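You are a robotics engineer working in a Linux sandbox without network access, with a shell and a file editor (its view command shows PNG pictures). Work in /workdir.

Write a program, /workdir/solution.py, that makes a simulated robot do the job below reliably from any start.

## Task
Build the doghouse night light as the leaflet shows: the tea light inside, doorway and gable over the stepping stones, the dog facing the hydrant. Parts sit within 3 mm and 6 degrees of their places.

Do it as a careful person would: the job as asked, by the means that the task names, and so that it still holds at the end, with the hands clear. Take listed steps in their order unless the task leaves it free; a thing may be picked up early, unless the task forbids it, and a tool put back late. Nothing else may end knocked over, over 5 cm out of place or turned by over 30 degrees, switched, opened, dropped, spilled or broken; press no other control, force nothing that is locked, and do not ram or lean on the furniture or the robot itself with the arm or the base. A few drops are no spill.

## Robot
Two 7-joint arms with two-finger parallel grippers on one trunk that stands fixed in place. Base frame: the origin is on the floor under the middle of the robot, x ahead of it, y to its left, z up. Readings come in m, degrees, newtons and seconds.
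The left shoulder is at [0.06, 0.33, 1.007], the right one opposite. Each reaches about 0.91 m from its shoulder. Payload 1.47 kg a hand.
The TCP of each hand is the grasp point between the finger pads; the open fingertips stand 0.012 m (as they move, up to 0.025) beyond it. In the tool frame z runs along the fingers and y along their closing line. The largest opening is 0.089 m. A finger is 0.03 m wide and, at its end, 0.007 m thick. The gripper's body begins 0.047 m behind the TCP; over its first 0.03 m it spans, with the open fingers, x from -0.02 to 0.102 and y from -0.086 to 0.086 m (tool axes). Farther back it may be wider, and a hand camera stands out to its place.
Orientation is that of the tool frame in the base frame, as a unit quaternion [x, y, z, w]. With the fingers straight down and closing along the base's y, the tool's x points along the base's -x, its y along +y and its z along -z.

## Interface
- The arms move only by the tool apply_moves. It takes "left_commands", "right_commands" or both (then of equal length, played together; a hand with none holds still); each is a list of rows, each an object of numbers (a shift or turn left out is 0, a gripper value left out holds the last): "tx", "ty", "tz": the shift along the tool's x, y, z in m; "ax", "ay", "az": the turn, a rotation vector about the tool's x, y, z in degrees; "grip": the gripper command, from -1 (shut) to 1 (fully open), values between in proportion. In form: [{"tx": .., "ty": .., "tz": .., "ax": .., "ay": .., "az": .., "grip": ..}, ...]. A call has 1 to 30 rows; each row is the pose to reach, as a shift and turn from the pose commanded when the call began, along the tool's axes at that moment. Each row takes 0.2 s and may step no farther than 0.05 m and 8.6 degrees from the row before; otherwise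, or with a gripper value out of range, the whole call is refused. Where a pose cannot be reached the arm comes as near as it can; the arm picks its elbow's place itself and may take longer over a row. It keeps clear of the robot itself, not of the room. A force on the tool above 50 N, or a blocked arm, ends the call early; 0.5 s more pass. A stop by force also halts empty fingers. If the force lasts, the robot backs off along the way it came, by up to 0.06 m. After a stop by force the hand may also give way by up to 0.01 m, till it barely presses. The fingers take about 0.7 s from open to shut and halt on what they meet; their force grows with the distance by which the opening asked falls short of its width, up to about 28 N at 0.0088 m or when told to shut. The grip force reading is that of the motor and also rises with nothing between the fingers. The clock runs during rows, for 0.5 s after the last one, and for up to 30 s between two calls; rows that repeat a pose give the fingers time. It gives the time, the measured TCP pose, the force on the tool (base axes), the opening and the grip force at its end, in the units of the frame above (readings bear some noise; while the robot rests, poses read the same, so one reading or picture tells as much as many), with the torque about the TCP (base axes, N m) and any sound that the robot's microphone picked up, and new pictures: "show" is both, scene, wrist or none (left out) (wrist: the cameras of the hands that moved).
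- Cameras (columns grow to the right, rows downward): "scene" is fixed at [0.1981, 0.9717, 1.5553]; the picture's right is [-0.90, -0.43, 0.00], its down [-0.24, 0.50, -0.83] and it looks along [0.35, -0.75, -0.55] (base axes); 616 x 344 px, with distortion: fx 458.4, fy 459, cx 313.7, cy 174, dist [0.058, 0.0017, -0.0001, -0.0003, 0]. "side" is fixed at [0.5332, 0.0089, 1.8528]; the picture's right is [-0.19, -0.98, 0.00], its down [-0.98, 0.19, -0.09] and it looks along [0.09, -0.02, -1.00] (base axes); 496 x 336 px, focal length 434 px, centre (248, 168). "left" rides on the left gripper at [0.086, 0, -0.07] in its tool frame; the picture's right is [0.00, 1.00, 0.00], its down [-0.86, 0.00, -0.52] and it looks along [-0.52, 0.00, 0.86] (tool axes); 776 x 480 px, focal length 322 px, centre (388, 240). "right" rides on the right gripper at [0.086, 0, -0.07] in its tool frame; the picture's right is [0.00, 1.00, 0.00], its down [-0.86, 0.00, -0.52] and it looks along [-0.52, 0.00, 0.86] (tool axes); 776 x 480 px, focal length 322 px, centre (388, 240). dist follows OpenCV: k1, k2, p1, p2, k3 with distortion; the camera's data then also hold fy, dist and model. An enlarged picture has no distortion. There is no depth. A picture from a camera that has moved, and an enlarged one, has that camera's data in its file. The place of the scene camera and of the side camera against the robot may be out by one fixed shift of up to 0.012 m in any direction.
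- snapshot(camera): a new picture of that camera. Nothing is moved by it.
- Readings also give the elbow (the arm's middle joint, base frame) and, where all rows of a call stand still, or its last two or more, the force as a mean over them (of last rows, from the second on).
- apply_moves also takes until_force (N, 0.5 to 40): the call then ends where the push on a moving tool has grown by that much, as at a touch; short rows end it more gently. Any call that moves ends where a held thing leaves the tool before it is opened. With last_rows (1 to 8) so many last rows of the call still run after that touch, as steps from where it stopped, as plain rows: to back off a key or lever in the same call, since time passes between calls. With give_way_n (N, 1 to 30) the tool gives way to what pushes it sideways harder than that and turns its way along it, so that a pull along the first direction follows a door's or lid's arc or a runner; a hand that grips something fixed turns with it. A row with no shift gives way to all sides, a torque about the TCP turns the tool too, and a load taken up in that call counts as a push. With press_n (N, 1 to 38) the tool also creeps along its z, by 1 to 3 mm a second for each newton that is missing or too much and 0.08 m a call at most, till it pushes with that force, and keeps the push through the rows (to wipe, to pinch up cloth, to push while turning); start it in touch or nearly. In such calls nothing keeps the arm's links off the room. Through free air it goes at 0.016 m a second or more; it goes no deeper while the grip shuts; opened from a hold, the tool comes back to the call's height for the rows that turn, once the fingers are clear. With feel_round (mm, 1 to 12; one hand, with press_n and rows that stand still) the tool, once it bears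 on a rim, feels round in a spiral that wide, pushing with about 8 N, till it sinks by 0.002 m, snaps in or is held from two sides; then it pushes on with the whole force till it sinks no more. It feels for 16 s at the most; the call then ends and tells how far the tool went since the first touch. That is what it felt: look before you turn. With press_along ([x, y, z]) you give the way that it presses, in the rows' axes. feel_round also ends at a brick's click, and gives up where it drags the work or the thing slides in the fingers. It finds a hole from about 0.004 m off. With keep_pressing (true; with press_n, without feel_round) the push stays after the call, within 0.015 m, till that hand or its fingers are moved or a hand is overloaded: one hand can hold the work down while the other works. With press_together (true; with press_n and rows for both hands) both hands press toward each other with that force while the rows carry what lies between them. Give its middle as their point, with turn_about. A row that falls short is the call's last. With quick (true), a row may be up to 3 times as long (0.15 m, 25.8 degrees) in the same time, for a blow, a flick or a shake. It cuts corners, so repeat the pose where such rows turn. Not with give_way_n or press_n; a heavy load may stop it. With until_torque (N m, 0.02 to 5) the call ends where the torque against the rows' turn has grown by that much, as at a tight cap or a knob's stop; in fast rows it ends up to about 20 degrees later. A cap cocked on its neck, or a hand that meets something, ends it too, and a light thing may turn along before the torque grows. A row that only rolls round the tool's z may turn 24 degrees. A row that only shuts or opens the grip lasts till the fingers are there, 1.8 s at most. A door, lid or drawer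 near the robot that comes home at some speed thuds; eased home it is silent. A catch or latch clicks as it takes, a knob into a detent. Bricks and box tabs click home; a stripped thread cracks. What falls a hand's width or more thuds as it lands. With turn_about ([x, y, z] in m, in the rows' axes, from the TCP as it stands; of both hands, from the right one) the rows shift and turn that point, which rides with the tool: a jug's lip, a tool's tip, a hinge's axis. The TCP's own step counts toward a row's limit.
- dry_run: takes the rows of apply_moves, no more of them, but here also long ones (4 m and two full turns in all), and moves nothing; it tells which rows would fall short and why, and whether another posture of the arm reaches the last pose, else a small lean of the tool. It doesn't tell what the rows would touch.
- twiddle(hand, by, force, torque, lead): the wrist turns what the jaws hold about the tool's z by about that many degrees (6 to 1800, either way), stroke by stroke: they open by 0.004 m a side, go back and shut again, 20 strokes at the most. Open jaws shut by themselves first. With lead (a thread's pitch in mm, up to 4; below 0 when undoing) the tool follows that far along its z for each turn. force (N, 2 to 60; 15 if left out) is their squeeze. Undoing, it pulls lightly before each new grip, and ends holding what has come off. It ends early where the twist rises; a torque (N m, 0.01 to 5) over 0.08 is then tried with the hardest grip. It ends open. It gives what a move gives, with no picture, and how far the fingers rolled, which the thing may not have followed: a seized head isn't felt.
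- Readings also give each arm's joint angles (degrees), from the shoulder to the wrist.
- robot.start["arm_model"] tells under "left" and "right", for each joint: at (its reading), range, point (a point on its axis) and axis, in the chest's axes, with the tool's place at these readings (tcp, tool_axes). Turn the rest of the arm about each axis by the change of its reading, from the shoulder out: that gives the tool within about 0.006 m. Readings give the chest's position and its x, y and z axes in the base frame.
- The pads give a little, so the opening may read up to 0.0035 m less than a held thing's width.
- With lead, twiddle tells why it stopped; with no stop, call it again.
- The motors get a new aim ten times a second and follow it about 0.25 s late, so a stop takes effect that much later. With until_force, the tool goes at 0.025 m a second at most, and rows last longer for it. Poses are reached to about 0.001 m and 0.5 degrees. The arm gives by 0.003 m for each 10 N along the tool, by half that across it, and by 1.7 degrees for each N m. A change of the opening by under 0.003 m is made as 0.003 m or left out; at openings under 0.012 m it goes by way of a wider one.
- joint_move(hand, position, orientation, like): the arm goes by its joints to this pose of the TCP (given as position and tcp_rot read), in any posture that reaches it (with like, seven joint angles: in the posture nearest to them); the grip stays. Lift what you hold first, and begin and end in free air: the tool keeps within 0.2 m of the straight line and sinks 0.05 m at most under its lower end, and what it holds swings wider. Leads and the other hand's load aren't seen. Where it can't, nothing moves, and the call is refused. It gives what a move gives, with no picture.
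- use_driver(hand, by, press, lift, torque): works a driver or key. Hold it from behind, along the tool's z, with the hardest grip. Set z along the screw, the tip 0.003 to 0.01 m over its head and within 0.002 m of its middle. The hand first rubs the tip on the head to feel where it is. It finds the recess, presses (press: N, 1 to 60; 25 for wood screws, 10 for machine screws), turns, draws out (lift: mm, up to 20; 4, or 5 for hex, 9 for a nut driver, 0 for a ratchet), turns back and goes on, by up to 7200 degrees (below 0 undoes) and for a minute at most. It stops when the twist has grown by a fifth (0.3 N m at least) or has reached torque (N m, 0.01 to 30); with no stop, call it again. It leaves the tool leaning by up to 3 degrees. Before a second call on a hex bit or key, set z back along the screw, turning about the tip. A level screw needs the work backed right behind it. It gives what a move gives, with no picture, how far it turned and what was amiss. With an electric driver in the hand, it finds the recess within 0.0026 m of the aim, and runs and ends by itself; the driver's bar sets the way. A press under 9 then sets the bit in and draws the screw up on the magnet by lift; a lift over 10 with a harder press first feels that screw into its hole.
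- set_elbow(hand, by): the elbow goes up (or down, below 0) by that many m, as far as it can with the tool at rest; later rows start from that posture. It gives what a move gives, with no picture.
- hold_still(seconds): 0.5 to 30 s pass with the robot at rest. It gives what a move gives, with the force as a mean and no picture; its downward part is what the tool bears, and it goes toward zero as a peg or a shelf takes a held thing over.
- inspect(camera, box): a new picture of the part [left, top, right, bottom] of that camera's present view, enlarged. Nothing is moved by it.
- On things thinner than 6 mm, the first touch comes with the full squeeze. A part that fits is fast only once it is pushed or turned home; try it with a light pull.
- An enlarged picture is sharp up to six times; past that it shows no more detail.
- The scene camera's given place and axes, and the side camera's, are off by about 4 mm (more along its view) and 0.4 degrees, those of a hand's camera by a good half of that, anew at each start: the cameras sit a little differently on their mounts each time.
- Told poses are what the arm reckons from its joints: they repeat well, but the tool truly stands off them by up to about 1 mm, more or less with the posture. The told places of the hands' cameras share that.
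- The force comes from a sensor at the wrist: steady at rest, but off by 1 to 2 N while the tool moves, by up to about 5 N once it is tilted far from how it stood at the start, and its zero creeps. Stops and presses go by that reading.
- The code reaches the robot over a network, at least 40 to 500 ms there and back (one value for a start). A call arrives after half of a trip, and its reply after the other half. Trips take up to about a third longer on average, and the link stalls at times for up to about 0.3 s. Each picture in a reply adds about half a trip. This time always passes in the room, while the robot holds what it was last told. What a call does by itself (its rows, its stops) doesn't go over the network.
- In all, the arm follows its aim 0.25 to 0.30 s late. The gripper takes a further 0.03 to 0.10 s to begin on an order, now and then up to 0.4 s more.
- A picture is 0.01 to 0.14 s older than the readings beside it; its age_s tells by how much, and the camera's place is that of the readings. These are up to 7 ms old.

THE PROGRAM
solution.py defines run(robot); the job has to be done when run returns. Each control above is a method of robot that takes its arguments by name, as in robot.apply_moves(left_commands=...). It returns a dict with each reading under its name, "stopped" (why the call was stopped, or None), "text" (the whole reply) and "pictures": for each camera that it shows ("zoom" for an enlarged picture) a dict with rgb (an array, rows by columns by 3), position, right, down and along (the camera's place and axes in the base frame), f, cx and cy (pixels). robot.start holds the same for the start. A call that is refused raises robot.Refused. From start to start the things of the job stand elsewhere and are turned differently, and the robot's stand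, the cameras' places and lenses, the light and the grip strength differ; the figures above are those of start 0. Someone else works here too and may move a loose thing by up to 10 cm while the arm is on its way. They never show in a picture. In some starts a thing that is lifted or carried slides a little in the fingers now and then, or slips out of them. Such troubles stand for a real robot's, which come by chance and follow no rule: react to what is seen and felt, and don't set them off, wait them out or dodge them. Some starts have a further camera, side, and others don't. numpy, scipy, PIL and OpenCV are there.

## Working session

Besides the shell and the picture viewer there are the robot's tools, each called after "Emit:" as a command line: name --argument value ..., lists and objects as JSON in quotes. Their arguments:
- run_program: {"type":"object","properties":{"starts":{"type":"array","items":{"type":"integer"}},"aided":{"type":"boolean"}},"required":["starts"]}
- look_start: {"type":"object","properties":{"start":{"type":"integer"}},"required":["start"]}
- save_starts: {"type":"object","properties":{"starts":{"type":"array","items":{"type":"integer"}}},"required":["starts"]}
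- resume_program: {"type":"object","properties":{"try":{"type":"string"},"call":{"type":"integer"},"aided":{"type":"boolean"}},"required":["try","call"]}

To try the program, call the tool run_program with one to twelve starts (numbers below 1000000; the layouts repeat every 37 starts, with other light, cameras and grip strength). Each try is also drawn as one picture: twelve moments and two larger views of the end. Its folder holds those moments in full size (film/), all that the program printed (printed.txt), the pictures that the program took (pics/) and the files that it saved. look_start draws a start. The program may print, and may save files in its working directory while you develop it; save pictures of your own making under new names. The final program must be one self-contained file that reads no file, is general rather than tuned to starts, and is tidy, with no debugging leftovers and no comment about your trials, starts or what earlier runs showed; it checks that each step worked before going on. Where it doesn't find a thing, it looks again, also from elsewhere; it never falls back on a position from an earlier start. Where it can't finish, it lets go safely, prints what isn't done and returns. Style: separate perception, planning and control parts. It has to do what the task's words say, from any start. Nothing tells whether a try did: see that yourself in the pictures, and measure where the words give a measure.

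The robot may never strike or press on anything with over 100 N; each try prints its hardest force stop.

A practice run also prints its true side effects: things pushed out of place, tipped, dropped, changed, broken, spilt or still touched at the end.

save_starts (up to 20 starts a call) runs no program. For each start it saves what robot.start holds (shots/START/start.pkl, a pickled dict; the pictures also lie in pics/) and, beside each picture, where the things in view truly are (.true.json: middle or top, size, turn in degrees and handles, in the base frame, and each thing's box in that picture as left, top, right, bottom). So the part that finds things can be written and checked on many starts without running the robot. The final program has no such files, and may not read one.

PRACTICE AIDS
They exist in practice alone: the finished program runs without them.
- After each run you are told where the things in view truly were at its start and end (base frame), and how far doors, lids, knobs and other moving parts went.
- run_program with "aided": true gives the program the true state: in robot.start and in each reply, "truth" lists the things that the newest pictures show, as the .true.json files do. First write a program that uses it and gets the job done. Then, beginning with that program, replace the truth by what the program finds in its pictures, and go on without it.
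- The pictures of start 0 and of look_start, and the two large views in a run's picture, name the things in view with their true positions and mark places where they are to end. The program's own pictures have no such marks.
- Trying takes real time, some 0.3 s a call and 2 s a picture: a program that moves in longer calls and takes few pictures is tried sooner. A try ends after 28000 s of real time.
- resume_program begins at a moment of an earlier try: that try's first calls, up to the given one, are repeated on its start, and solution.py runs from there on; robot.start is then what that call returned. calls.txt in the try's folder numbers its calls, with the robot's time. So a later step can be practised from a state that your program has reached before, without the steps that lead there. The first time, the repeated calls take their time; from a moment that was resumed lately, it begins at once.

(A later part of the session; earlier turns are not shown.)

```bash
cd /workdir && cat src/e_scene.py src/d_fit.py
```

```text
# ======================================================================
# Perception: what is known of the table
# ======================================================================

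CONVINCING, DOUBTFUL = 0.43, 0.27
CAMERA_SLACK = slack(0.8 * MM, 0.1)
SEATED_SLACK = slack((0.3 * MM, 0.3 * MM, 0.2 * MM), (0.12, 0.12, 1.5))


class Scene:
    def __init__(self, plate):
        self.plate = plate
        self.tray = Body(tray_shape(), plate.T @ TRAY_FROM_PLATE)
        self.table = Body(table_shape(), self.tray.T)
        sheet = leaflet_shape()
        room = np.vstack([carry(at(x, -20, TABLE_TOP, yaw), sheet.corners) for x in (185, 250) for yaw in (-15, 15)])
        self.leaflet = Body(Shape([(room / MM, "white")], spacing=20.0), self.tray.T)
        self.clutter = []
        self.parts = [Part(kind.shape, None, kind) for kind, _, _ in STEPS]
        self.racks = [Seat(kind, self.tray, T, depth * MM) for kind, T, depth in RACK_SEATS]
        self.seats = [Seat(kind, plate, T, depth * MM) for kind, T, depth in STEPS]
        roof = next(part for part in self.parts if part.kind is ROOF)
        sign = next(seat for seat in self.seats if seat.kind is BONE)
        sign.host, sign.local = roof, at(0, 0, 53)
        self.built = {}
        self.held = None
        self.rng = np.random.default_rng(0)
        self._fill_racks()

    @property
    def ground(self):
        return [self.table, self.tray, self.plate]

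    @property
    def open_seats(self):
        return [seat for seat in self.seats if seat not in self.built]

    def placed(self, *but):
        """The parts whose places are known, but for these and the one in a hand."""
        return [p for p in self.parts if p.T is not None and p is not self.held and p not in but]

    def loose(self, *but):
        return [part for part in self.placed(*but) if part not in self.built.values()]

    def built_in(self, seats):
        return [self.built[seat] for seat in seats if seat in self.built]

    def strays(self):
        """The loose parts that lie on the plate, or were dropped so near it that the building may shut them in."""
        def beyond_rim(part):
            x, y, _ = carry(inverse(self.plate.T), part.middle)
            return self.plate.shape.distance(np.array([(x, y, -MM)]))[0]

        return [part for part in self.loose()
                if beyond_rim(part) < (0.09 if part.dropped and not self.seat_of(part).depth else 0)]

    def obstacles(self, *but):
        return [*self.ground, self.leaflet, *self.clutter, *self.placed(*but)]

    def evidence(self, views, *but):
        standing = self.placed(*but) + [p for p in [self.held] if p and p not in but]
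        return [Evidence(view, self.ground, standing, [self.leaflet, *self.clutter]) for view in views]

    def grid(self, x, y, heights, step, on=None):
        """Points over a stretch of the table, which is given in millimetres on the tray or on another body."""
        axes = [np.linspace(low, high, round((high - low) / step) + 1) for low, high in (x, y)]
        return carry((on or self.tray).T, np.stack(np.meshgrid(*axes, heights), -1).reshape(-1, 3) * MM)

    def seats_for(self, part):
        """The seats that are there for a part's kind, but for those that other parts are in."""
        seats = [s for s in self.racks + self.seats if s.kind is part.kind and s.host.T is not None]
        return [s for s in seats if not any(s.engages(p.T) for p in self.placed(part))]

    def seat_of(self, part):
        """The seat that a part is in, or else one that stands for the place where it lies."""
        depth = next((seat.depth for seat in self.seats_for(part) if seat.engages(part.T)), 0.0)
        return Seat(part.kind, part, np.eye(4), depth)

    def guides(self, seat):
        """The posts in whose grooves a wall or a fence runs."""
        posts = [p for p in self.built.values() if p.kind in POSTS]
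        ends = carry(seat.T, np.outer((-HALF, HALF), X) * MM)
        found = [p for end in ends for p in posts if np.linalg.norm(p.T[:3, 3] - end) < 5 * MM]
        return found if len(found) == 2 and seat.depth > 0.02 else []

    def true_pose(self, seat):
        """The pose for a part in a seat; between posts it follows their grooves as they stand."""
        posts = self.guides(seat)
        if not posts:
            return seat.T
        mouths = []
        for post, side in zip(posts, (1, -1)):
            inward = np.round(side * seat.T[:3, 0] @ post.T[:3, :3])
            mouths.append(carry(inverse(seat.T) @ post.T, 7 * MM * inward + post.shape.high[2] * Z))
        return seat.T @ shift(*np.mean(mouths, 0)[:2]) @ turn(Z, heading(mouths[1] - mouths[0]))

    def calibrate(self, views):
        """Fits plate, tray and racked parts to the first views; gives each hand's camera error and colour cast."""
        mounts, level = slack((3 * MM, 3 * MM, 5 * MM), 0.35), slack(8 * MM, (0.05, 0.05, 1))
        fit = Fit(views, {self.plate: level}, mount_slack=mounts).run((12, 8, 5, 3))
        self.tray.T = self.plate.T @ TRAY_FROM_PLATE
        for each, reaches in ((None, (6, 4, 3, 2, 1.5)), (slack(0.7 * MM, 0.1), (1.3, 1.0, 0.8))):
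            fit = Fit(views, {self.plate: level, self.tray: level}, (), self._fill_racks(), each, mounts).go_on_from(fit)
            fit.run(reaches)
        self.table.T = self.tray.T
        casts = {hand: colour_cast([v for v in views if v.hand == hand], [self.plate, self.tray])
                 for hand in {view.hand for view in views}}
        for view in views:
            view.cast = casts[view.hand]
        self.leaflet = fit_leaflet(views, self.tray) or self.leaflet
        self.review(views, self._fill_racks(), slack(0.5 * MM, 1))
        return {hand: (fit.twist(hand), cast) for hand, cast in casts.items()}

    def _fill_racks(self):
        spare = list(self.parts)
        for kind, T in RACKED:
            part = next(part for part in spare if part.kind is kind)
            part.T, part.studied = self.tray.T @ T, True
            spare.remove(part)
        return self.placed()

    def anchors(self, *but):
        return [self.plate, self.tray, *(part for part in self.built.values() if part not in but)]

    def anchor(self, views):
        """Sets the cameras of views right by the plate, the tray and what is built; gives that fit."""
        others = [part for part in self.parts if part.T is not None]
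        return Fit(views, {}, self.anchors(), others, view_slack=CAMERA_SLACK).run((2, 1.3, 0.8, 0.6))

    def refit(self, views, cameras, free, reaches=(2, 1.2, 0.8, 0.5)):
        """Fits parts together with the cameras, going on from an anchoring fit."""
        others = [part for part in self.parts if part.T is not None]
        Fit(views, free, self.anchors(*free), others, view_slack=CAMERA_SLACK).go_on_from(cameras).run(reaches)

    def credit(self, views, part):
        return credit(self.evidence(views, part), part, self.obstacles(part))

    def forget(self, part):
        part.last_seen, part.T, part.studied, part.sought = part.T, None, False, False

    def review(self, views, parts, give=slack(MM, 2)):
        """Refits the parts that show in the views, and forgets those that are not where they were; gives these."""
        gone = []
        for part in parts:
            others = self.obstacles(part)
            if edge_support(views, part, others)[1] > 1.8 * part.shape.radius:
                trial = Body(part.shape, part.T)
                Fit(views, {trial: give}, others=others).run((2, 1.2, 0.8, 0.6))
                if credit(self.evidence(views, part), trial, others, enough=2) > DOUBTFUL:
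                    part.T = trial.T
                else:
                    gone.append(part)
        for part in gone:
            self.forget(part)
        return gone

    def confirm(self, view, part):
        """Fits a camera together with a part and its neighbours; tells whether all are still where they were."""
        nearby = [other for other in self.loose() if other.distance(part.middle[None])[0] < 0.06]
        self.refit([view], self.anchor([view]), dict.fromkeys([part, *nearby], slack(0.5 * MM, 0.7)))
        return not self.review([view], nearby)

    def search_all(self, views, points, parts):
        for part in parts:
            self.search(views, points, part)

    def search(self, views, points, part):
        """Looks for a part: where it was, at points where its colour shows, and in the house and the yard."""
        evidence, others, seats = self.evidence(views, part), self.obstacles(part), self.seats_for(part)
        fits = [] if part.last_seen is None else [best_fit(evidence, part.shape, [part.last_seen], others, seats)]

        def spots():
            free = points[np.min([other.distance(points) for other in others], 0) > MM]
            yield from itertools.islice(likely_spots(evidence, part.shape, free), 8)
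            if self.built:
                yield from self.grid((-12, 12), (-100, 20), (15, 45, 80), 30, self.plate)
            yield from [body.middle for _, body in fits[:3]] * 3

        for spot in spots():
            if fits and fits[0][0] > 1.25 * CONVINCING:
                break
            fits.append(fit_at(evidence, part.kind, spot, others, seats, self.rng))
            fits.sort(key=lambda fit: -fit[0])
        if fits and fits[0][0] > CONVINCING:
            part.put(fits[0][1].T)

    def study(self, views, part):
        """Settles the pose of a part from close views, or forgets the part if it is not there."""
        cameras = self.anchor(views)
        self.refit(views, cameras, {part: slack(3 * MM, 6)}, (3, 2, 1.2, 0.8))
        evidence, others, seats = self.evidence(views, part), self.obstacles(part), self.seats_for(part)
        starts = [part.T @ turn(Z, a) for a in part.kind.twirls or (0,)]
        best, body = max(best_fit(evidence, part.shape, starts, others, seats, (2, 1.2, 0.8, 0.6)),
                         fit_at(evidence, part.kind, part.middle, others, seats, self.rng), key=lambda fit: fit[0])
        if best < CONVINCING:
            return self.forget(part)
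        if part.kind is WALL and not any(seat.engages(body.T) for seat in seats):
            sideways = Body(part.shape, body.T @ part.shape.turned(Y, 90))
            body = max(body, sideways, key=lambda wall: chamfer_support(evidence, wall, others))
        part.put(body.T)
        part.studied = True
        for seat in self.open_seats:
            if seat in seats and np.less(seat.misfit(part.T), (5 * MM, 10)).all():
                home = self.pose_at_home(views, part, seat)
                if home is not None:
                    part.T, self.built[seat] = home, part

    def pose_at_home(self, views, part, seat):
        """The pose of a part in its seat; None if the views refute it, or clearly favour a pose that is not home."""
        evidence, others = self.evidence(views, part), self.obstacles(part)
        home, free = Body(part.shape, seat.nearest(part.T)), Body(part.shape, part.T)
        Fit(views, {home: slack(0.5 * MM, 1)}, others=others).run((1.5, 1.2, 0.8, 0.5))
        Fit(views, {free: slack(1.5 * MM, 3)}, others=others).run((3, 2, 1.2, 0.8, 0.5))
        fits = [(credit(evidence, body, others, enough=3) + bonus, body.T) for body, bonus in ((home, 0.1), (free, 0))]
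        best, T = max(fits, key=lambda fit: fit[0])
        return T if best > DOUBTFUL + 0.05 and seat.holds(T) else None

    def locate_held(self, views, cameras, tool, seat):
        """Fits the held part, and the posts that are to guide it; tells whether it is found."""
        part, expected = self.held, self.held.T
        closing = np.abs(tool[:3, 1] @ part.T[:3, :3]) > 0.95
        flat = closing.any() and part.kind.folds in (2, 4)
        give = slack(np.where(closing, 0.6 * MM, 2 * MM), np.where(closing | (not flat), 3, 0.5))
        self.refit(views, cameras, {part: give, **{post: SEATED_SLACK for post in self.guides(seat)}})
        best, fitted = self.credit(views, part) + 0.04, part.T
        slid = climb(self.evidence(views, part), part.shape, poses_in_jaws(tool, expected, self.rng), self.rng)
        for T in distinct([fitted, *slid], part.kind)[1:4]:
            part.T = T
            self.refit(views, cameras, {part: slack(2 * MM, 4)})
            best, fitted = max((best, fitted), (self.credit(views, part), part.T), key=lambda fit: fit[0])
        part.T = fitted
        self.refit(views, cameras, {part: give}, (0.8, 0.5))
        if part.kind.folds == ROUND:
            part.T = moved(align(expected[:3, 2], part.T[:3, 2]) @ pose(rotation=expected[:3, :3]), part.T[:3, 3])
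        if best < DOUBTFUL:
            part.T = expected
        return best >= DOUBTFUL

    def follow_plate(self, views, guesses=()):
        """Finds the plate anew if it has slid on the mat, and takes along what is built; tells whether it has."""
        others = [part for part in self.parts if part.T is not None]
        best, length = edge_support(views, self.plate, others)
        if best > 0.6 or length < 0.3:
            return False
        found, eyes = None, [view.T for view in views]
        for T in [self.plate.T, *guesses]:
            trial = Body(self.plate.shape, T)
            Fit(views, {trial: slack((5 * MM, 5 * MM, 0.1 * MM), (0.02, 0.02, 3))}, [self.tray], others,
                CAMERA_SLACK).run((8, 5, 3, 2, 1.2, 0.8, 0.6))
            support = edge_support(views, trial, others)[0]
            if support > max(best + 0.12, 0.55):
                best, found = support, trial.T @ inverse(self.plate.T)
            for view, eye in zip(views, eyes):
                view.T = eye
        for body in [self.plate, *self.built.values()] if found is not None else []:
            body.T = found @ body.T
        return found is not None

    def audit(self, views):
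        """Checks what is built against views; parts that show and are not home any more count as loose."""
        self.anchor(views)
        if self.follow_plate(views, (plate.T for plate in map(fit_plate, views) if plate)):
            self.anchor(views)
        for seat, part in list(self.built.items()):
            shows = edge_support(views, part, self.obstacles(part))[1] > 5 * part.shape.radius
            if shows and self.pose_at_home(views, part, seat) is None:
                self.unbuild(part)

    def unbuild(self, part):
        part.studied = False
        self.built = {seat: other for seat, other in self.built.items() if other is not part}

    def check_seated(self, views, part, seat):
        """Fits a part that was just put into a seat, and tells whether it is home."""
        cameras = self.anchor(views)
        self.refit(views, cameras, {part: slack(1.5 * MM, 3)}, (3, 2, 1.2, 0.8, 0.5))
        part.studied = self.credit(views, part) > DOUBTFUL and seat.holds(part.T)
        if part.studied and part.kind in POSTS:
            part.T = moved(align(part.T[:3, 2], Z) @ pose(rotation=part.T[:3, :3]), seat.T[:3, 3])
            self.refit(views, cameras, {part: SEATED_SLACK}, (1.0, 0.6, 0.5))
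        return part.studied


# ======================================================================
# Perception: fitting shapes to the edges in pictures
# ======================================================================

def sample(image, pixels):
    """The image's values at an array of (column, row) places."""
    pixels = np.asarray(pixels, np.float32)
    return cv2.remap(image, pixels[..., 0], pixels[..., 1], cv2.INTER_LINEAR,
                     borderMode=cv2.BORDER_REPLICATE)


class View:
    """A picture, the pose of its camera, and what of the robot is in its way."""

    def __init__(self, picture, T, hand=None, screens=(), cast=0.0):
        self.rgb, self.f, self.cast = picture["rgb"], picture["f"], cast
        self.centre = np.array([picture["cx"], picture["cy"]]) - 0.5
        self.size = np.array(self.rgb.shape[1::-1])
        self.T, self.told, self.hand, self.screens = T, T, hand, list(screens)
        self.tones = cv2.GaussianBlur(np.sqrt(self.rgb.astype(np.float32) + 6), (0, 0), 0.9)

    @property
    def eye(self):
        return self.T[:3, 3]

    def project(self, points):
        """Pixels and depths of points."""
        local = (points - self.eye) @ self.T[:3, :3]
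        depth = np.maximum(local[..., 2], 1e-3)
        return self.centre + self.f * local[..., :2] / depth[..., None], depth

    def frames(self, pixels, border=3):
        return np.all((pixels > border) & (pixels < self.size - 1 - border), axis=-1)

    def lands(self, pixels, height):
        """Where the rays through pixels meet a level plane."""
        rays = np.column_stack([(pixels - self.centre) / self.f, np.ones(len(pixels))]) @ self.T[:3, :3].T
        return self.eye + rays * ((height - self.eye[2]) / np.minimum(rays[:, 2], -1e-3))[:, None]

    def sees(self, points, bodies):
        seen = self.frames(self.project(points)[0])
        for body in [*bodies, *self.screens]:
            index = np.flatnonzero(seen)
            seen[index] = ~body.hides(self.eye, points[index])
        return seen


@dataclass
class Outline:
    """The edges of a body that show in one view, as samples in the body's frame."""
    point: np.ndarray
    along: np.ndarray
    weight: np.ndarray
    outward: np.ndarray
    is_rim: np.ndarray


def outline(view, body, others=(), most=400):
    s = body.shape
    ray = unit(carry(inverse(body.T), view.eye) - s.edge_point)
    front1, front2 = np.sum(ray * s.edge_n1, 1) > 0, np.sum(ray * s.edge_n2, 1) > 0
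    is_rim = front1 != front2
    across = np.cross(ray, s.edge_along)
    shown = np.linalg.norm(across, axis=1)
    index = np.flatnonzero((is_rim | (front1 & s.edge_is_sharp)) & (shown > 0.25))
    index = index[view.frames(view.project(carry(body.T, s.edge_point[index]))[0])]
    if len(index) > 1.5 * most:
        index = index[np.linspace(0, len(index) - 1, int(1.5 * most)).astype(int)]
    both = s.edge_n1[index] + s.edge_n2[index]
    seen = view.sees(carry(body.T, s.edge_point[index] + 0.2 * MM * unit(both)), [body, *others])
    index, both = index[seen], both[seen]
    side = unit(across[index]) * np.sign(np.sum(across[index] * both, 1))[:, None]
    outward = np.where(is_rim[index, None], side, unit(both))
    inset = both / (1 + np.sum(s.edge_n1[index] * s.edge_n2[index], 1))[:, None]
    point = s.edge_point[index] + s.edge_rounding[index, None] * (outward - inset)
    trusted = is_rim[index] | s.edge_is_mark[index]
    weight = s.edge_length[index] * shown[index] * np.where(trusted, 1.0, 0.35)
    return Outline(point, s.edge_along[index], weight, outward, is_rim[index])


def edge_pixels(view, T, edges):
    """Pixels, depths and picture normals of an outline whose body is at T."""
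    pixels, depth = view.project(carry(T, edges.point))
    tangent = unit(view.project(carry(T, edges.point + 0.1 * MM * edges.along))[0] - pixels)
    return pixels, depth, tangent[:, ::-1] * (1, -1)


def nearest_edges(view, pixels, normals, reach):
    """Looks along each normal for an edge; gives its offset (pixels) and how clear it is (0..1)."""
    span = int(np.ceil(2 * reach)) + 2
    steps = np.arange(-span, span + 1)
    line = pixels[:, None] + steps[:, None] * normals[:, None]
    beside = 1.5 * normals[:, None, ::-1] * (1, -1)
    tones = [sample(view.tones, line + k * beside) for k in (-1, 0, 1)]
    profile = sum(tones) / 3
    slope = np.linalg.norm(profile[:, 2:] - profile[:, :-2], axis=2) / 2
    sideways = np.linalg.norm(tones[2] - tones[0], axis=2)[:, 2:-2] / 3
    before, here, after = slope[:, :-2], slope[:, 1:-1], slope[:, 2:]
    clear = np.maximum(here - sideways - 0.04, 0) * ((here >= before) & (here > after))
    merit = clear ** 0.7 * np.exp(-0.5 * (steps[2:-2] / reach) ** 2)
    best = np.arange(len(pixels)), merit.argmax(1)
    bend = np.maximum(2 * here[best] - before[best] - after[best], 1e-6)
    offset = steps[2:-2][best[1]] + np.clip(0.5 * (after[best] - before[best]) / bend, -0.5, 0.5)
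    return offset, clear[best] / (clear[best] + 0.12)


def slack(distance, degrees):
    """Standard deviations of a twist, from one figure or three for each half."""
    return np.r_[np.broadcast_to(distance, 3), np.radians(np.broadcast_to(degrees, 3))]


class Fit:
    """Moves bodies, and cameras, until their outlines lie on the edges in the views.

    free: {body: slack of its present pose}. anchors: bodies of known pose, which hold the
    cameras. others: bodies that only hide things. view_slack: how far each camera may be from
    its told pose. mount_slack: the same for an error that all views of one hand share.
    """

    def __init__(self, views, free, anchors=(), others=(), view_slack=None, mount_slack=None):
        self.views, self.free = list(views), dict(free)
        self.shown = [*free, *anchors]
        self.bodies = self.shown + [b for b in others if b not in self.shown]
        self.start = {body: body.T for body in free}
        self.slack = dict(free)
        if view_slack is not None:
            self.slack.update({view: view_slack for view in views})
        if mount_slack is not None:
            self.slack.update({view.hand: mount_slack for view in views})
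        self.column = {key: slice(6 * i, 6 * i + 6) for i, key in enumerate(self.slack)}
        self.state = np.zeros(6 * len(self.slack))
        self.prior = 1 / np.ravel(list(self.slack.values())) ** 2
        self.information = np.diag(self.prior)

    def go_on_from(self, earlier):
        """Takes over the camera errors that an earlier fit has found."""
        for key in self.column.keys() - self.free.keys():
            self.state[self.column[key]] = earlier.twist(key)
        return self

    def run(self, reaches=(3, 2, 1.2, 0.7, 0.5)):
        """One round for each reach: how far (mm) an edge may be from where it is expected."""
        for reach in reaches:
            pairs = [(view, body, outline(view, body, [b for b in self.bodies if b is not body]))
                     for view in self.views for body in self.shown]
            pairs = [pair for pair in pairs if len(pair[2].point) > 5]
            for _ in range(2 if pairs else 0):
                self._step(*map(np.concatenate, zip(*[self._equations(*p, reach * MM) for p in pairs])))
        return self

    def twist(self, key):
        return self.state[self.column[key]] if key in self.column else np.zeros(6)

    def spread(self, key):
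        """What is left of the uncertainty of a body's or camera's twist."""
        return np.sqrt(np.diag(np.linalg.inv(self.information))[self.column[key]])

    def _equations(self, view, body, edges, reach):
        pixels, depth, normals = edge_pixels(view, body.T, edges)
        per_metre = view.f / np.median(depth)
        reach = max(reach * per_metre, 1.3)
        offset, clear = nearest_edges(view, pixels, normals, reach)
        local = carry(inverse(view.T) @ body.T, edges.point)
        slope = np.column_stack([normals, -np.sum(normals * local[:, :2], 1) / depth]) * (view.f / depth)[:, None]
        J = np.zeros((len(offset), len(self.state)))
        for key in (view, view.hand):
            if key in self.column:
                J[:, self.column[key]] = -np.hstack([slope, np.cross(local, slope)])
        if body in self.column:
            slope = slope @ view.T[:3, :3].T @ body.T[:3, :3]
            J[:, self.column[body]] = np.hstack([slope, np.cross(edges.point, slope)])
        noise = np.hypot(0.4, 0.15 * MM * per_metre)
        weight = clear * edges.weight / (8 * MM) / noise ** 2
        return J, offset, weight, np.full(len(offset), max(0.6 * reach, 1.2 * noise))

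    def _step(self, J, offset, weight, scale):
        step = np.zeros(len(self.state))
        for widening in (2.0, 1.3, 1.0, 1.0):
            robust = weight / (1 + ((offset - J @ step) / (widening * scale)) ** 2) ** 2
            self.information = (J.T * robust) @ J + np.diag(self.prior)
            step = np.linalg.solve(self.information, (J.T * robust) @ offset - self.prior * self.state)
        self.state += step
        for body in self.free:
            body.T = nudge(body.T, step[self.column[body]])
            self.state[self.column[body]] = twist_between(self.start[body], body.T)
        for view in self.views:
            if view in self.column or view.hand in self.column:
                view.T = nudge(view.told, self.twist(view) + self.twist(view.hand))


def edge_support(views, body, others=(), tolerance=0.5 * MM):
    """The share of a body's outline that lies on edges in the views, and that outline's length."""
    found = total = 0.0
    for view in views:
        edges = outline(view, body, others)
        if len(edges.point) > 5:
            pixels, depth, normals = edge_pixels(view, body.T, edges)
            reach = max(tolerance * view.f / np.median(depth), 1.0)
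            offset, clear = nearest_edges(view, pixels, normals, reach)
            found += edges.weight @ (np.minimum(1, 1.5 * clear) * np.exp(-0.5 * (offset / reach) ** 2))
            total += edges.weight.sum()
    return found / max(total, 1e-9), total
```

```bash
cd /workdir && cat src/e_find.py
```

```text
# ======================================================================
# Perception: finding things by their colours
# ======================================================================

# log(red / green), log(blue / green), mean log brightness, and how widely the brightness varies
PALETTE = {
    "table": (0.23, -0.38, 4.85, 0.5), "wood": (0.27, -0.43, 4.6, 0.6), "mat": (0.02, -0.01, 4.15, 0.3),
    "grass": (-0.34, -0.60, 4.5, 0.5), "leaf": (-0.55, -0.40, 3.7, 0.5), "bark": (0.45, -0.42, 3.6, 0.5),
    "white": (0.08, -0.15, 4.95, 0.4), "cream": (0.10, -0.24, 5.0, 0.4), "blue": (-0.38, 0.27, 4.5, 0.5),
    "fur": (0.56, -0.66, 4.3, 0.5), "red": (1.0, -0.18, 4.3, 0.5), "yellow": (0.24, -1.25, 4.3, 0.6),
    "flame": (0.38, -0.85, 4.5, 0.6),
}
COLOUR_NAMES = list(PALETTE)
COLOURS = np.array(list(PALETTE.values()), np.float32)
UNKNOWN = len(PALETTE)
UNLIKE = 14.0


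def hues(rgb):
    logs = np.log(cv2.GaussianBlur(rgb.astype(np.float32), (0, 0), 0.7) + 6)
    return logs @ np.array([(1, 0, 1 / 3), (-1, -1, 1 / 3), (0, 1, 1 / 3)], np.float32)


def smooth(image, radius):
    return cv2.blur(image, (2 * round(radius) + 1,) * 2)


def unlikeness(hue, colour):
    """The squared distance, in standard deviations, between hues and rows of the palette."""
    width = 0.045 + 0.1 * np.hypot(colour[..., 0], colour[..., 1])
    off = (hue - colour[..., :3]) ** 2
    return (off[..., 0] + off[..., 1]) / width ** 2 + off[..., 2] / colour[..., 3] ** 2


def visible_skin(view, body, others, most=300):
    """Pixels, palette rows and weights of points on a body's skin that show in a view."""
    s = body.shape
    index = np.arange(0, len(s.skin_point), 1 + len(s.skin_point) // most)
    points = carry(body.T, s.skin_point[index] + 0.2 * MM * s.skin_normal[index])
    facing = np.sum(unit(view.eye - points) * (s.skin_normal[index] @ body.T[:3, :3].T), 1)
    shown = np.flatnonzero(facing > 0.1)
    shown = shown[view.sees(points[shown], [body, *others])]
    colours = [COLOUR_NAMES.index(name) for name in s.skin_colour[index[shown]]]
    return view.project(points[shown])[0], np.array(colours, int), facing[shown] / len(index)


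def colour_cast(views, bodies):
    """How a camera's hues differ from the palette, judged on known bodies."""
    differences = []
    for view in views:
        for body in bodies:
            pixels, colours, _ = visible_skin(view, body, [b for b in bodies if b is not body])
            if len(pixels):
                differences.append(sample(hues(view.rgb), pixels[None])[0] - COLOURS[colours, :3])
    return np.median(np.vstack(differences), 0) if differences else np.zeros(3, np.float32)


def silhouettes(view, body):
    """Yields the outline in the picture, and the colour, of each piece of a body."""
    for corners, colour in zip(body.shape.piece_corners, body.shape.colours):
        local = carry(inverse(view.T) @ body.T, corners)
        front, back = local[local[:, 2] > 0.02], local[local[:, 2] <= 0.02]
        if len(front):
            cut = [a + (b - a) * (a[2] - 0.02) / (a[2] - b[2]) for a in front for b in back]
            local = np.vstack([front, *cut])
            pixels = view.centre + view.f * local[:, :2] / local[:, 2:]
            yield cv2.convexHull(pixels.round().astype(np.int32)), colour


class Evidence:
    """For one view: how much each pixel speaks for a colour (up to 1) or for the known scene (down to -1).

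    ground: flat bodies, lowest first. standing: bodies that may hide things. blank: bodies on
    which the picture tells nothing.
    """

    def __init__(self, view, ground, standing, blank):
        self.view, self.standing, self.hue = view, standing, hues(view.rgb) - view.cast
        floor = self._paint(ground)
        front = self._paint(sorted(standing, key=lambda body: -np.linalg.norm(body.middle - view.eye)))
        self.covered = front != UNKNOWN
        self.blank = (floor == UNKNOWN) | (self._paint([*blank, *view.screens]) != UNKNOWN)
        brightness = (40 * self.hue[..., 2]).astype(np.uint8)
        spot = np.abs(brightness - cv2.medianBlur(brightness, 61).astype(np.float32)) / 40
        self.strangeness = unlikeness(self.hue, COLOURS[floor % UNKNOWN])
        self.strangeness += (floor == COLOUR_NAMES.index("table")) * (np.maximum(spot - 0.06, 0) / 0.05) ** 2
        self.strangeness[self.covered] = np.minimum(
            self.strangeness[self.covered], unlikeness(self.hue[self.covered], COLOURS[front[self.covered]]))
        self.maps = {}

    def _paint(self, bodies):
        painting = np.full(self.hue.shape[:2], UNKNOWN, np.uint8)
        for body in bodies:
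            for polygon, colour in silhouettes(self.view, body):
                cv2.fillConvexPoly(painting, polygon, COLOUR_NAMES.index(colour))
        return painting

    def of(self, colour):
        if colour not in self.maps:
            found = np.tanh(0.2 * (np.minimum(self.strangeness, UNLIKE)
                                   - np.minimum(unlikeness(self.hue, COLOURS[colour]), UNLIKE)) - 0.15)
            self.maps[colour] = np.where(self.blank | (self.covered & (found < 0.3)), 0, found).astype(np.float32)
        return self.maps[colour]

    def grain(self):
        """For each pixel, the cosine and sine of twice its gradient's angle, times how much of a new edge it is."""
        dx, dy = (cv2.Sobel(self.view.tones, cv2.CV_32F, *order) / 8 for order in ((1, 0), (0, 1)))
        size = np.sqrt(np.sum(dx * dx + dy * dy, 2))
        new = (~self.blank).astype(np.uint8)
        for body in self.standing:
            edges = outline(self.view, body, [other for other in self.standing if other is not body], most=2000)
            ends = [carry(body.T, edges.point + k * MM * edges.along) for k in (-1.5, 1.5)]
            lines = self.view.project(np.stack(ends, 1))[0].round().astype(np.int32)
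            cv2.polylines(new, lines, False, 0, max(3, round(1.5 * MM * self.pixels_per_metre(body.middle))))
        strength = new / (smooth(size, 3) + 0.25) / (size + 1e-3)
        return np.dstack([np.sum(dx * dx - dy * dy, 2), np.sum(2 * dx * dy, 2)]) * strength[..., None]

    def pixels_per_metre(self, point):
        return self.view.f / max(self.view.project(point)[1], 0.1)


def poll(evidence, points, picture_of):
    """For each point, a cautious mean over the views of a picture made from the evidence and its scale."""
    votes, voters = np.zeros(len(points)), np.full(len(points), 0.7)
    for e in evidence:
        pixels = e.view.project(points)[0]
        shown = np.flatnonzero(e.view.frames(pixels))
        if len(shown):
            column, row = pixels[shown].astype(int).T
            votes[shown] += picture_of(e, e.pixels_per_metre(points[shown].mean(0)))[row, column]
            voters[shown] += 1 - 0.7 * (e.covered | e.blank)[row, column]
    return votes / voters


def likely_spots(evidence, shape, points):
    """Yields those of the points where the views show a patch of the shape's colour and size, best first."""
    names, counts = np.unique(shape.skin_colour, return_counts=True)
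    colour = COLOUR_NAMES.index(names[counts.argmax()])

    def patches(e, scale):
        found = np.maximum(e.of(colour), 0)
        return smooth(found, 0.25 * shape.radius * scale) - smooth(found, 1.2 * shape.radius * scale)

    votes = poll(evidence, points, patches)
    while votes.max() > 0.1:
        spot = points[votes.argmax()]
        votes[np.linalg.norm((points - spot)[:, :2], axis=1) < 0.9 * shape.radius] = 0
        yield spot


def find_clutter(evidence, tray, height=45.0, cell=5.0):
    """Prisms round whatever lies on the table that is unknown and larger than the kit's small parts."""
    x, y = np.meshgrid(np.arange(-190, 330, cell), np.arange(-660, 560, cell))
    cells = np.stack([x, y, np.full_like(x, TABLE_TOP + 15)], -1)
    strange = poll(evidence, carry(tray.T, cells.reshape(-1, 3) * MM),
                   lambda e, _: (e.strangeness > UNLIKE) & ~e.covered & ~e.blank).reshape(x.shape) > 0.3
    strange = cv2.morphologyEx(strange.astype(np.uint8), cv2.MORPH_OPEN, np.ones((9, 9)))
    patches = cv2.findContours(strange, cv2.RETR_EXTERNAL, cv2.CHAIN_APPROX_SIMPLE)[0]
    outlines = [cells[patch[:, 0, 1], patch[:, 0, 0], :2] for patch in patches if cv2.contourArea(patch) > 110]
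    prisms = [np.array([(x, y, TABLE_TOP + z) for x, y in line for z in (0, height)]) for line in outlines]
    return [Body(Shape([(prism, "fur")], spacing=8.0), tray.T) for prism in prisms]


@functools.lru_cache(maxsize=None)
class Template:
    """For many directions from which a shape may be seen, samples of the skin and the edges that show."""

    def __init__(self, shape, count=400, samples=90):
        rank = np.arange(count) + 0.5
        self.directions = np.array([direction(137.508 * k, np.degrees(np.arcsin(2 * k / count - 1))) for k in rank])
        self.colours, colour = np.unique([COLOUR_NAMES.index(c) for c in shape.skin_colour], return_inverse=True)
        skin, edges, areas = [], [], []
        rng = np.random.default_rng(0)
        for toward_eye in self.directions:
            eye = shape.middle + 0.4 * toward_eye
            facing = np.maximum(shape.skin_normal @ toward_eye, 0)
            drawn = rng.choice(len(facing), 2 * samples, p=facing / facing.sum())
            shown = drawn[~shape.hides(eye, shape.skin_point[drawn] + 0.2 * MM * shape.skin_normal[drawn])]
            skin.append(np.resize(shown, samples))
            areas.append(facing.sum() * len(shown))
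            front1, front2 = shape.edge_n1 @ toward_eye > 0, shape.edge_n2 @ toward_eye > 0
            worth = np.where(front1 != front2, 1.0, 0.6 * (front1 & shape.edge_is_sharp)) * shape.edge_length
            worth *= np.linalg.norm(np.cross(shape.edge_along, toward_eye), axis=1)
            drawn = rng.choice(len(worth), 3 * samples, p=worth / worth.sum())
            lifted = shape.edge_point[drawn] + 0.2 * MM * unit(shape.edge_n1[drawn] + shape.edge_n2[drawn])
            edges.append(np.resize(drawn[~shape.hides(eye, lifted)], samples))
        self.area, self.colour = np.array(areas) / np.mean(areas), colour[skin]
        ends = shape.edge_point[edges] + MM * shape.edge_along[edges]
        self.points = np.hstack([shape.skin_point[skin], shape.edge_point[edges], ends]).astype(np.float32)

    def scores(self, evidence, poses, blur):
        """For many poses, how well colours and edges agree with the views, blurred by so many metres."""
        scores = np.zeros(len(poses))
        for e in evidence:
            seen = (inverse(e.view.T) @ poses).astype(np.float32)
            side = (-np.einsum("kji,kj->ki", seen[:, :3, :3], seen[:, :3, 3]) @ self.directions.T).argmax(1)
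            local = seen[:, :3, :3] @ self.points[side].transpose(0, 2, 1) + seen[:, :3, 3:]
            pixels = local[:, :2] / np.maximum(local[:, 2:], 0.01) * np.float32(e.view.f)
            skin, edge, end = np.split(pixels + e.view.centre.astype(np.float32)[:, None], 3, axis=2)
            radius = blur * e.pixels_per_metre(poses[0, :3, 3])
            for k, colour in enumerate(self.colours):
                found = cv2.remap(smooth(e.of(colour), radius), skin[:, 0], skin[:, 1], cv2.INTER_NEAREST)
                scores += self.area[side] * np.mean(found * (self.colour[side] == k), 1)
            grain = cv2.remap(smooth(e.grain, 0.6 * radius), edge[:, 0], edge[:, 1], cv2.INTER_LINEAR)
            dx, dy = (end - edge).swapaxes(0, 1)
            agree = (grain[..., 0] * (dy * dy - dx * dx) - grain[..., 1] * 2 * dx * dy) / (dx * dx + dy * dy + 1e-6)
            scores += 1.5 * agree.mean(1)
        return scores


def climb(evidence, shape, poses, rng, rounds=7, brood=40):
    """Improves poses by random trials round each of the best; gives the last ones, best first."""
    template = Template(shape)
    poses = poses[np.argsort(-template.scores(evidence, poses, 0.05 * shape.radius))[:40]]
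    for step in 0.75 ** np.arange(rounds):
        twists = rng.normal(size=(len(poses), brood, 6)) * slack(0.08 * shape.radius, 9) * step
        twists *= rng.random(twists.shape) < 0.6
        twists[:, 0] = 0
        turns = Rotation.from_rotvec(twists[..., 3:].reshape(-1, 3)).as_matrix()
        trials = poses[:, None] @ posed(shape, turns, shape.middle + twists[..., :3].reshape(-1, 3)).reshape(
            len(poses), brood, 4, 4)
        scores = template.scores(evidence, trials.reshape(-1, 4, 4), 0.05 * shape.radius * step)
        scores = scores.reshape(len(poses), brood)
        order = np.argsort(-scores.max(1))[:max(8, int(0.75 * len(poses)))]
        poses = trials[order, scores.argmax(1)[order]]
    return poses


def posed(shape, turns, middles):
    """Poses of a shape, from their rotations and the places of its middle."""
    poses = np.tile(np.eye(4), (len(turns), 1, 1))
    poses[:, :3, :3], poses[:, :3, 3] = turns, middles - turns @ shape.middle
    return poses


def poses_about(shape, spot, levels, rng, count=5000):
    """Poses of a shape round a spot: most of them upright or on a side, on one of the levels; some anyhow."""
    sides = np.array([align(up, Z)[:3, :3] for up in (Z, Z, Z, X, -X, Y, -Y)])
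    turns = Rotation.from_rotvec(np.outer(rng.uniform(-np.pi, np.pi, count), Z)).as_matrix()
    turns = turns @ sides[rng.integers(len(sides), size=count)]
    anyhow = count // 4
    turns[:anyhow] = Rotation.from_quat(rng.normal(size=(anyhow, 4))).as_matrix()
    poses = posed(shape, turns, spot + 0.16 * shape.radius * rng.normal(size=(count, 3)))
    lowest = (turns[anyhow:, 2] @ shape.corners.T).min(1)
    poses[anyhow:, 2, 3] = rng.choice(levels, count - anyhow) - lowest
    return poses


def poses_in_jaws(tool, T, rng, count=3000):
    """Poses that a part at T may have slid to between the jaws of a tool."""
    size = rng.uniform(0.1, 1, (count, 1))
    twists = rng.normal(size=(count, 6)) * size * slack((10 * MM, 0.3 * MM, 10 * MM), (2, 20, 2))
    pads = tool @ shift(z=0.012)
    return np.array([nudge(pads, twist) for twist in twists]) @ inverse(pads) @ T


def levels_near(spot, ground):
    """The heights of the level faces of the ground round a spot."""
    heights = np.arange(0.03, -0.08, -0.5 * MM) + spot[2]
    columns = [np.column_stack([np.tile(spot[:2] + offset, (len(heights), 1)), heights])
               for offset in oval(0, 0, 0.012, corners=6)]
    return [heights[(np.min([body.distance(column) for body in ground], 0) < 0).argmax()] for column in columns]


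def colour_support(evidence, body, others):
    """The mean evidence under the skin of a body, where it shows."""
    found = total = 0.0
    for e in evidence:
        pixels, colours, weights = visible_skin(e.view, body, others)
        for colour in set(colours):
            found += weights[colours == colour] @ sample(e.of(colour), pixels[None, colours == colour])[0]
        total += weights.sum()
    return found / max(total, 1e-9)


def credit(evidence, body, others, enough=6):
    """How well the views bear out a body, from 0 to 1: by its colours, and by enough radii of its outline."""
    edges, length = edge_support([e.view for e in evidence], body, others, 0.7 * MM)
    colours = np.clip(1.5 * colour_support(evidence, body, others), -1, 1)
    return edges * (0.6 + 0.4 * colours) * min(1, length / (enough * body.shape.radius))


def chamfer_support(evidence, wall, others):
    """How well the chamfers at the corners of a wall run along edges in the views, up to 1."""
    found = total = 0.0
    for e in evidence:
        edges = outline(e.view, wall, others, most=2000)
        chamfers = (np.abs(edges.along[:, 0] * edges.along[:, 2]) > 0.4) & (np.abs(edges.point[:, 0]) > 25 * MM)
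        if chamfers.any():
            pixels, _, normals = edge_pixels(e.view, wall.T, edges)
            grain, (x, y) = sample(e.grain, pixels[None, chamfers])[0], normals[chamfers].T
            found += grain[:, 0] @ (x * x - y * y) + grain[:, 1] @ (2 * x * y)
            total += np.linalg.norm(grain, axis=1).sum()
    return found / max(total, 1e-9)


def clearance(body, others):
    """The least distance between a body and others; below zero where they overlap."""
    points = carry(body.T, body.shape.probes)
    return min(other.distance(points).min() for other in others)


def overlap(body, others):
    """The share of a body that lies inside others."""
    points = carry(body.T, body.shape.skin_point - MM * body.shape.skin_normal)
    return sum(other.touches(points, -0.3 * MM).mean() for other in others)


def distinct(poses, kind):
    """Those poses that differ from the ones before them, by more than the kind's symmetry."""
    kept = []
    for T in poses:
        gaps = [gap(T @ S, other) for S in kind.symmetries for other in kept]
        if not any(distance < 3 * MM and angle < 18 for distance, angle in gaps):
            kept.append(T)
    return kept


def best_fit(evidence, shape, starts, others, seats, reaches=(3, 2, 1.2)):
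    """Fits a shape from each of several poses; gives the best credit and its body.

    A body cannot be where another part is; in none of the seats, it has to rest on something without sinking in.
    """
    fits, parts = [], [other for other in others if isinstance(other, Part)]
    for T in starts:
        body = Body(shape, T)
        Fit([e.view for e in evidence], {body: slack(4 * MM, 12)}, others=others).run(reaches)
        doubt = (overlap(body, parts) / 0.04) ** 2
        if not any(seat.engages(body.T) for seat in seats):
            doubt += 0.04 + (max(abs(clearance(body, others)) - 2.5 * MM, 0) / (6 * MM)) ** 2
        fits.append((credit(evidence, body, others) / (1 + doubt), body))
    return max(fits, key=lambda fit: fit[0])


def fit_at(evidence, kind, spot, others, seats, rng):
    """The best pose of a kind of part near a spot, and its credit."""
    shape = kind.shape
    evidence = [e for e in evidence if e.view.frames(e.view.project(spot)[0], -10)]
    evidence = sorted(evidence, key=lambda e: -e.pixels_per_metre(spot))[:6]
    others = [o for o in others if o.distance(spot[None])[0] < 0.15]
    poses = climb(evidence, shape, poses_about(shape, spot, levels_near(spot, others), rng), rng)
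    seated = [seat.T for seat in seats if np.linalg.norm(carry(seat.T, shape.middle) - spot) < shape.radius]
    body = best_fit(evidence, shape, distinct(poses, kind)[:4] + seated, others, seats, (2, 1.2, 0.8))[1]
    starts = [body.T @ turn(Z, a) for a in kind.twirls or (0, 180)]
    starts += [body.T @ turn(Z, a) @ shape.turned(X, 180) for a in (0, 180)]
    return best_fit(evidence, shape, starts, others, seats, (2, 1.2, 0.8, 0.6))


def fit_plate(view):
    """The base plate, from the largest green patches in a view; None if it does not show."""
    shape, rgb = plate_shape(), view.rgb.astype(np.float32) + 8
    green = (rgb[..., 1] > 1.12 * rgb[..., 0]) & (rgb[..., 1] > 1.4 * rgb[..., 2])
    green = cv2.morphologyEx(green.astype(np.uint8), cv2.MORPH_OPEN, np.ones((3, 3)))
    patches = cv2.findContours(green, cv2.RETR_EXTERNAL, cv2.CHAIN_APPROX_NONE)[0]
    fits = []
    for patch in sorted(patches, key=cv2.contourArea)[-2:]:
        rim = view.lands(patch[:, 0].astype(float), PLATE_HEIGHT - 5 * MM)[:, :2] / MM
        (x, y), (width, length), yaw = cv2.minAreaRect(rim.astype(np.float32))
        for quarter in (1, 3) if width > length else (0, 2):
            plate = Body(shape, at(x, y, PLATE_HEIGHT / MM, yaw + 90 * quarter) @ shift(*-shape.middle[:2]))
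            Fit([view], {plate: slack(0.01, (0.1, 0.1, 4))}).run((8, 6, 4, 3, 2, 1.5))
            fits.append((edge_support([view], plate, tolerance=1.2 * MM)[0], plate))
    support, plate = max(fits, key=lambda fit: fit[0], default=(0, None))
    return plate if support > 0.7 else None


def fit_leaflet(views, tray):
    """The leaflet on its stand behind the tray; None if it does not show."""
    shape, fits = leaflet_shape(), []
    for x, yaw in itertools.product((200, 235), range(-14, 15, 7)):
        leaflet = Body(shape, tray.T @ at(x, -20, TABLE_TOP + 1, yaw))
        Fit(views, {leaflet: slack((0.03, 0.03, MM), (0.1, 0.1, 5))}).run((25, 14, 8, 4, 2))
        fits.append((edge_support(views, leaflet, tolerance=2 * MM)[0], leaflet))
    support, leaflet = max(fits, key=lambda fit: fit[0])
    return leaflet if support > 0.6 else None
```

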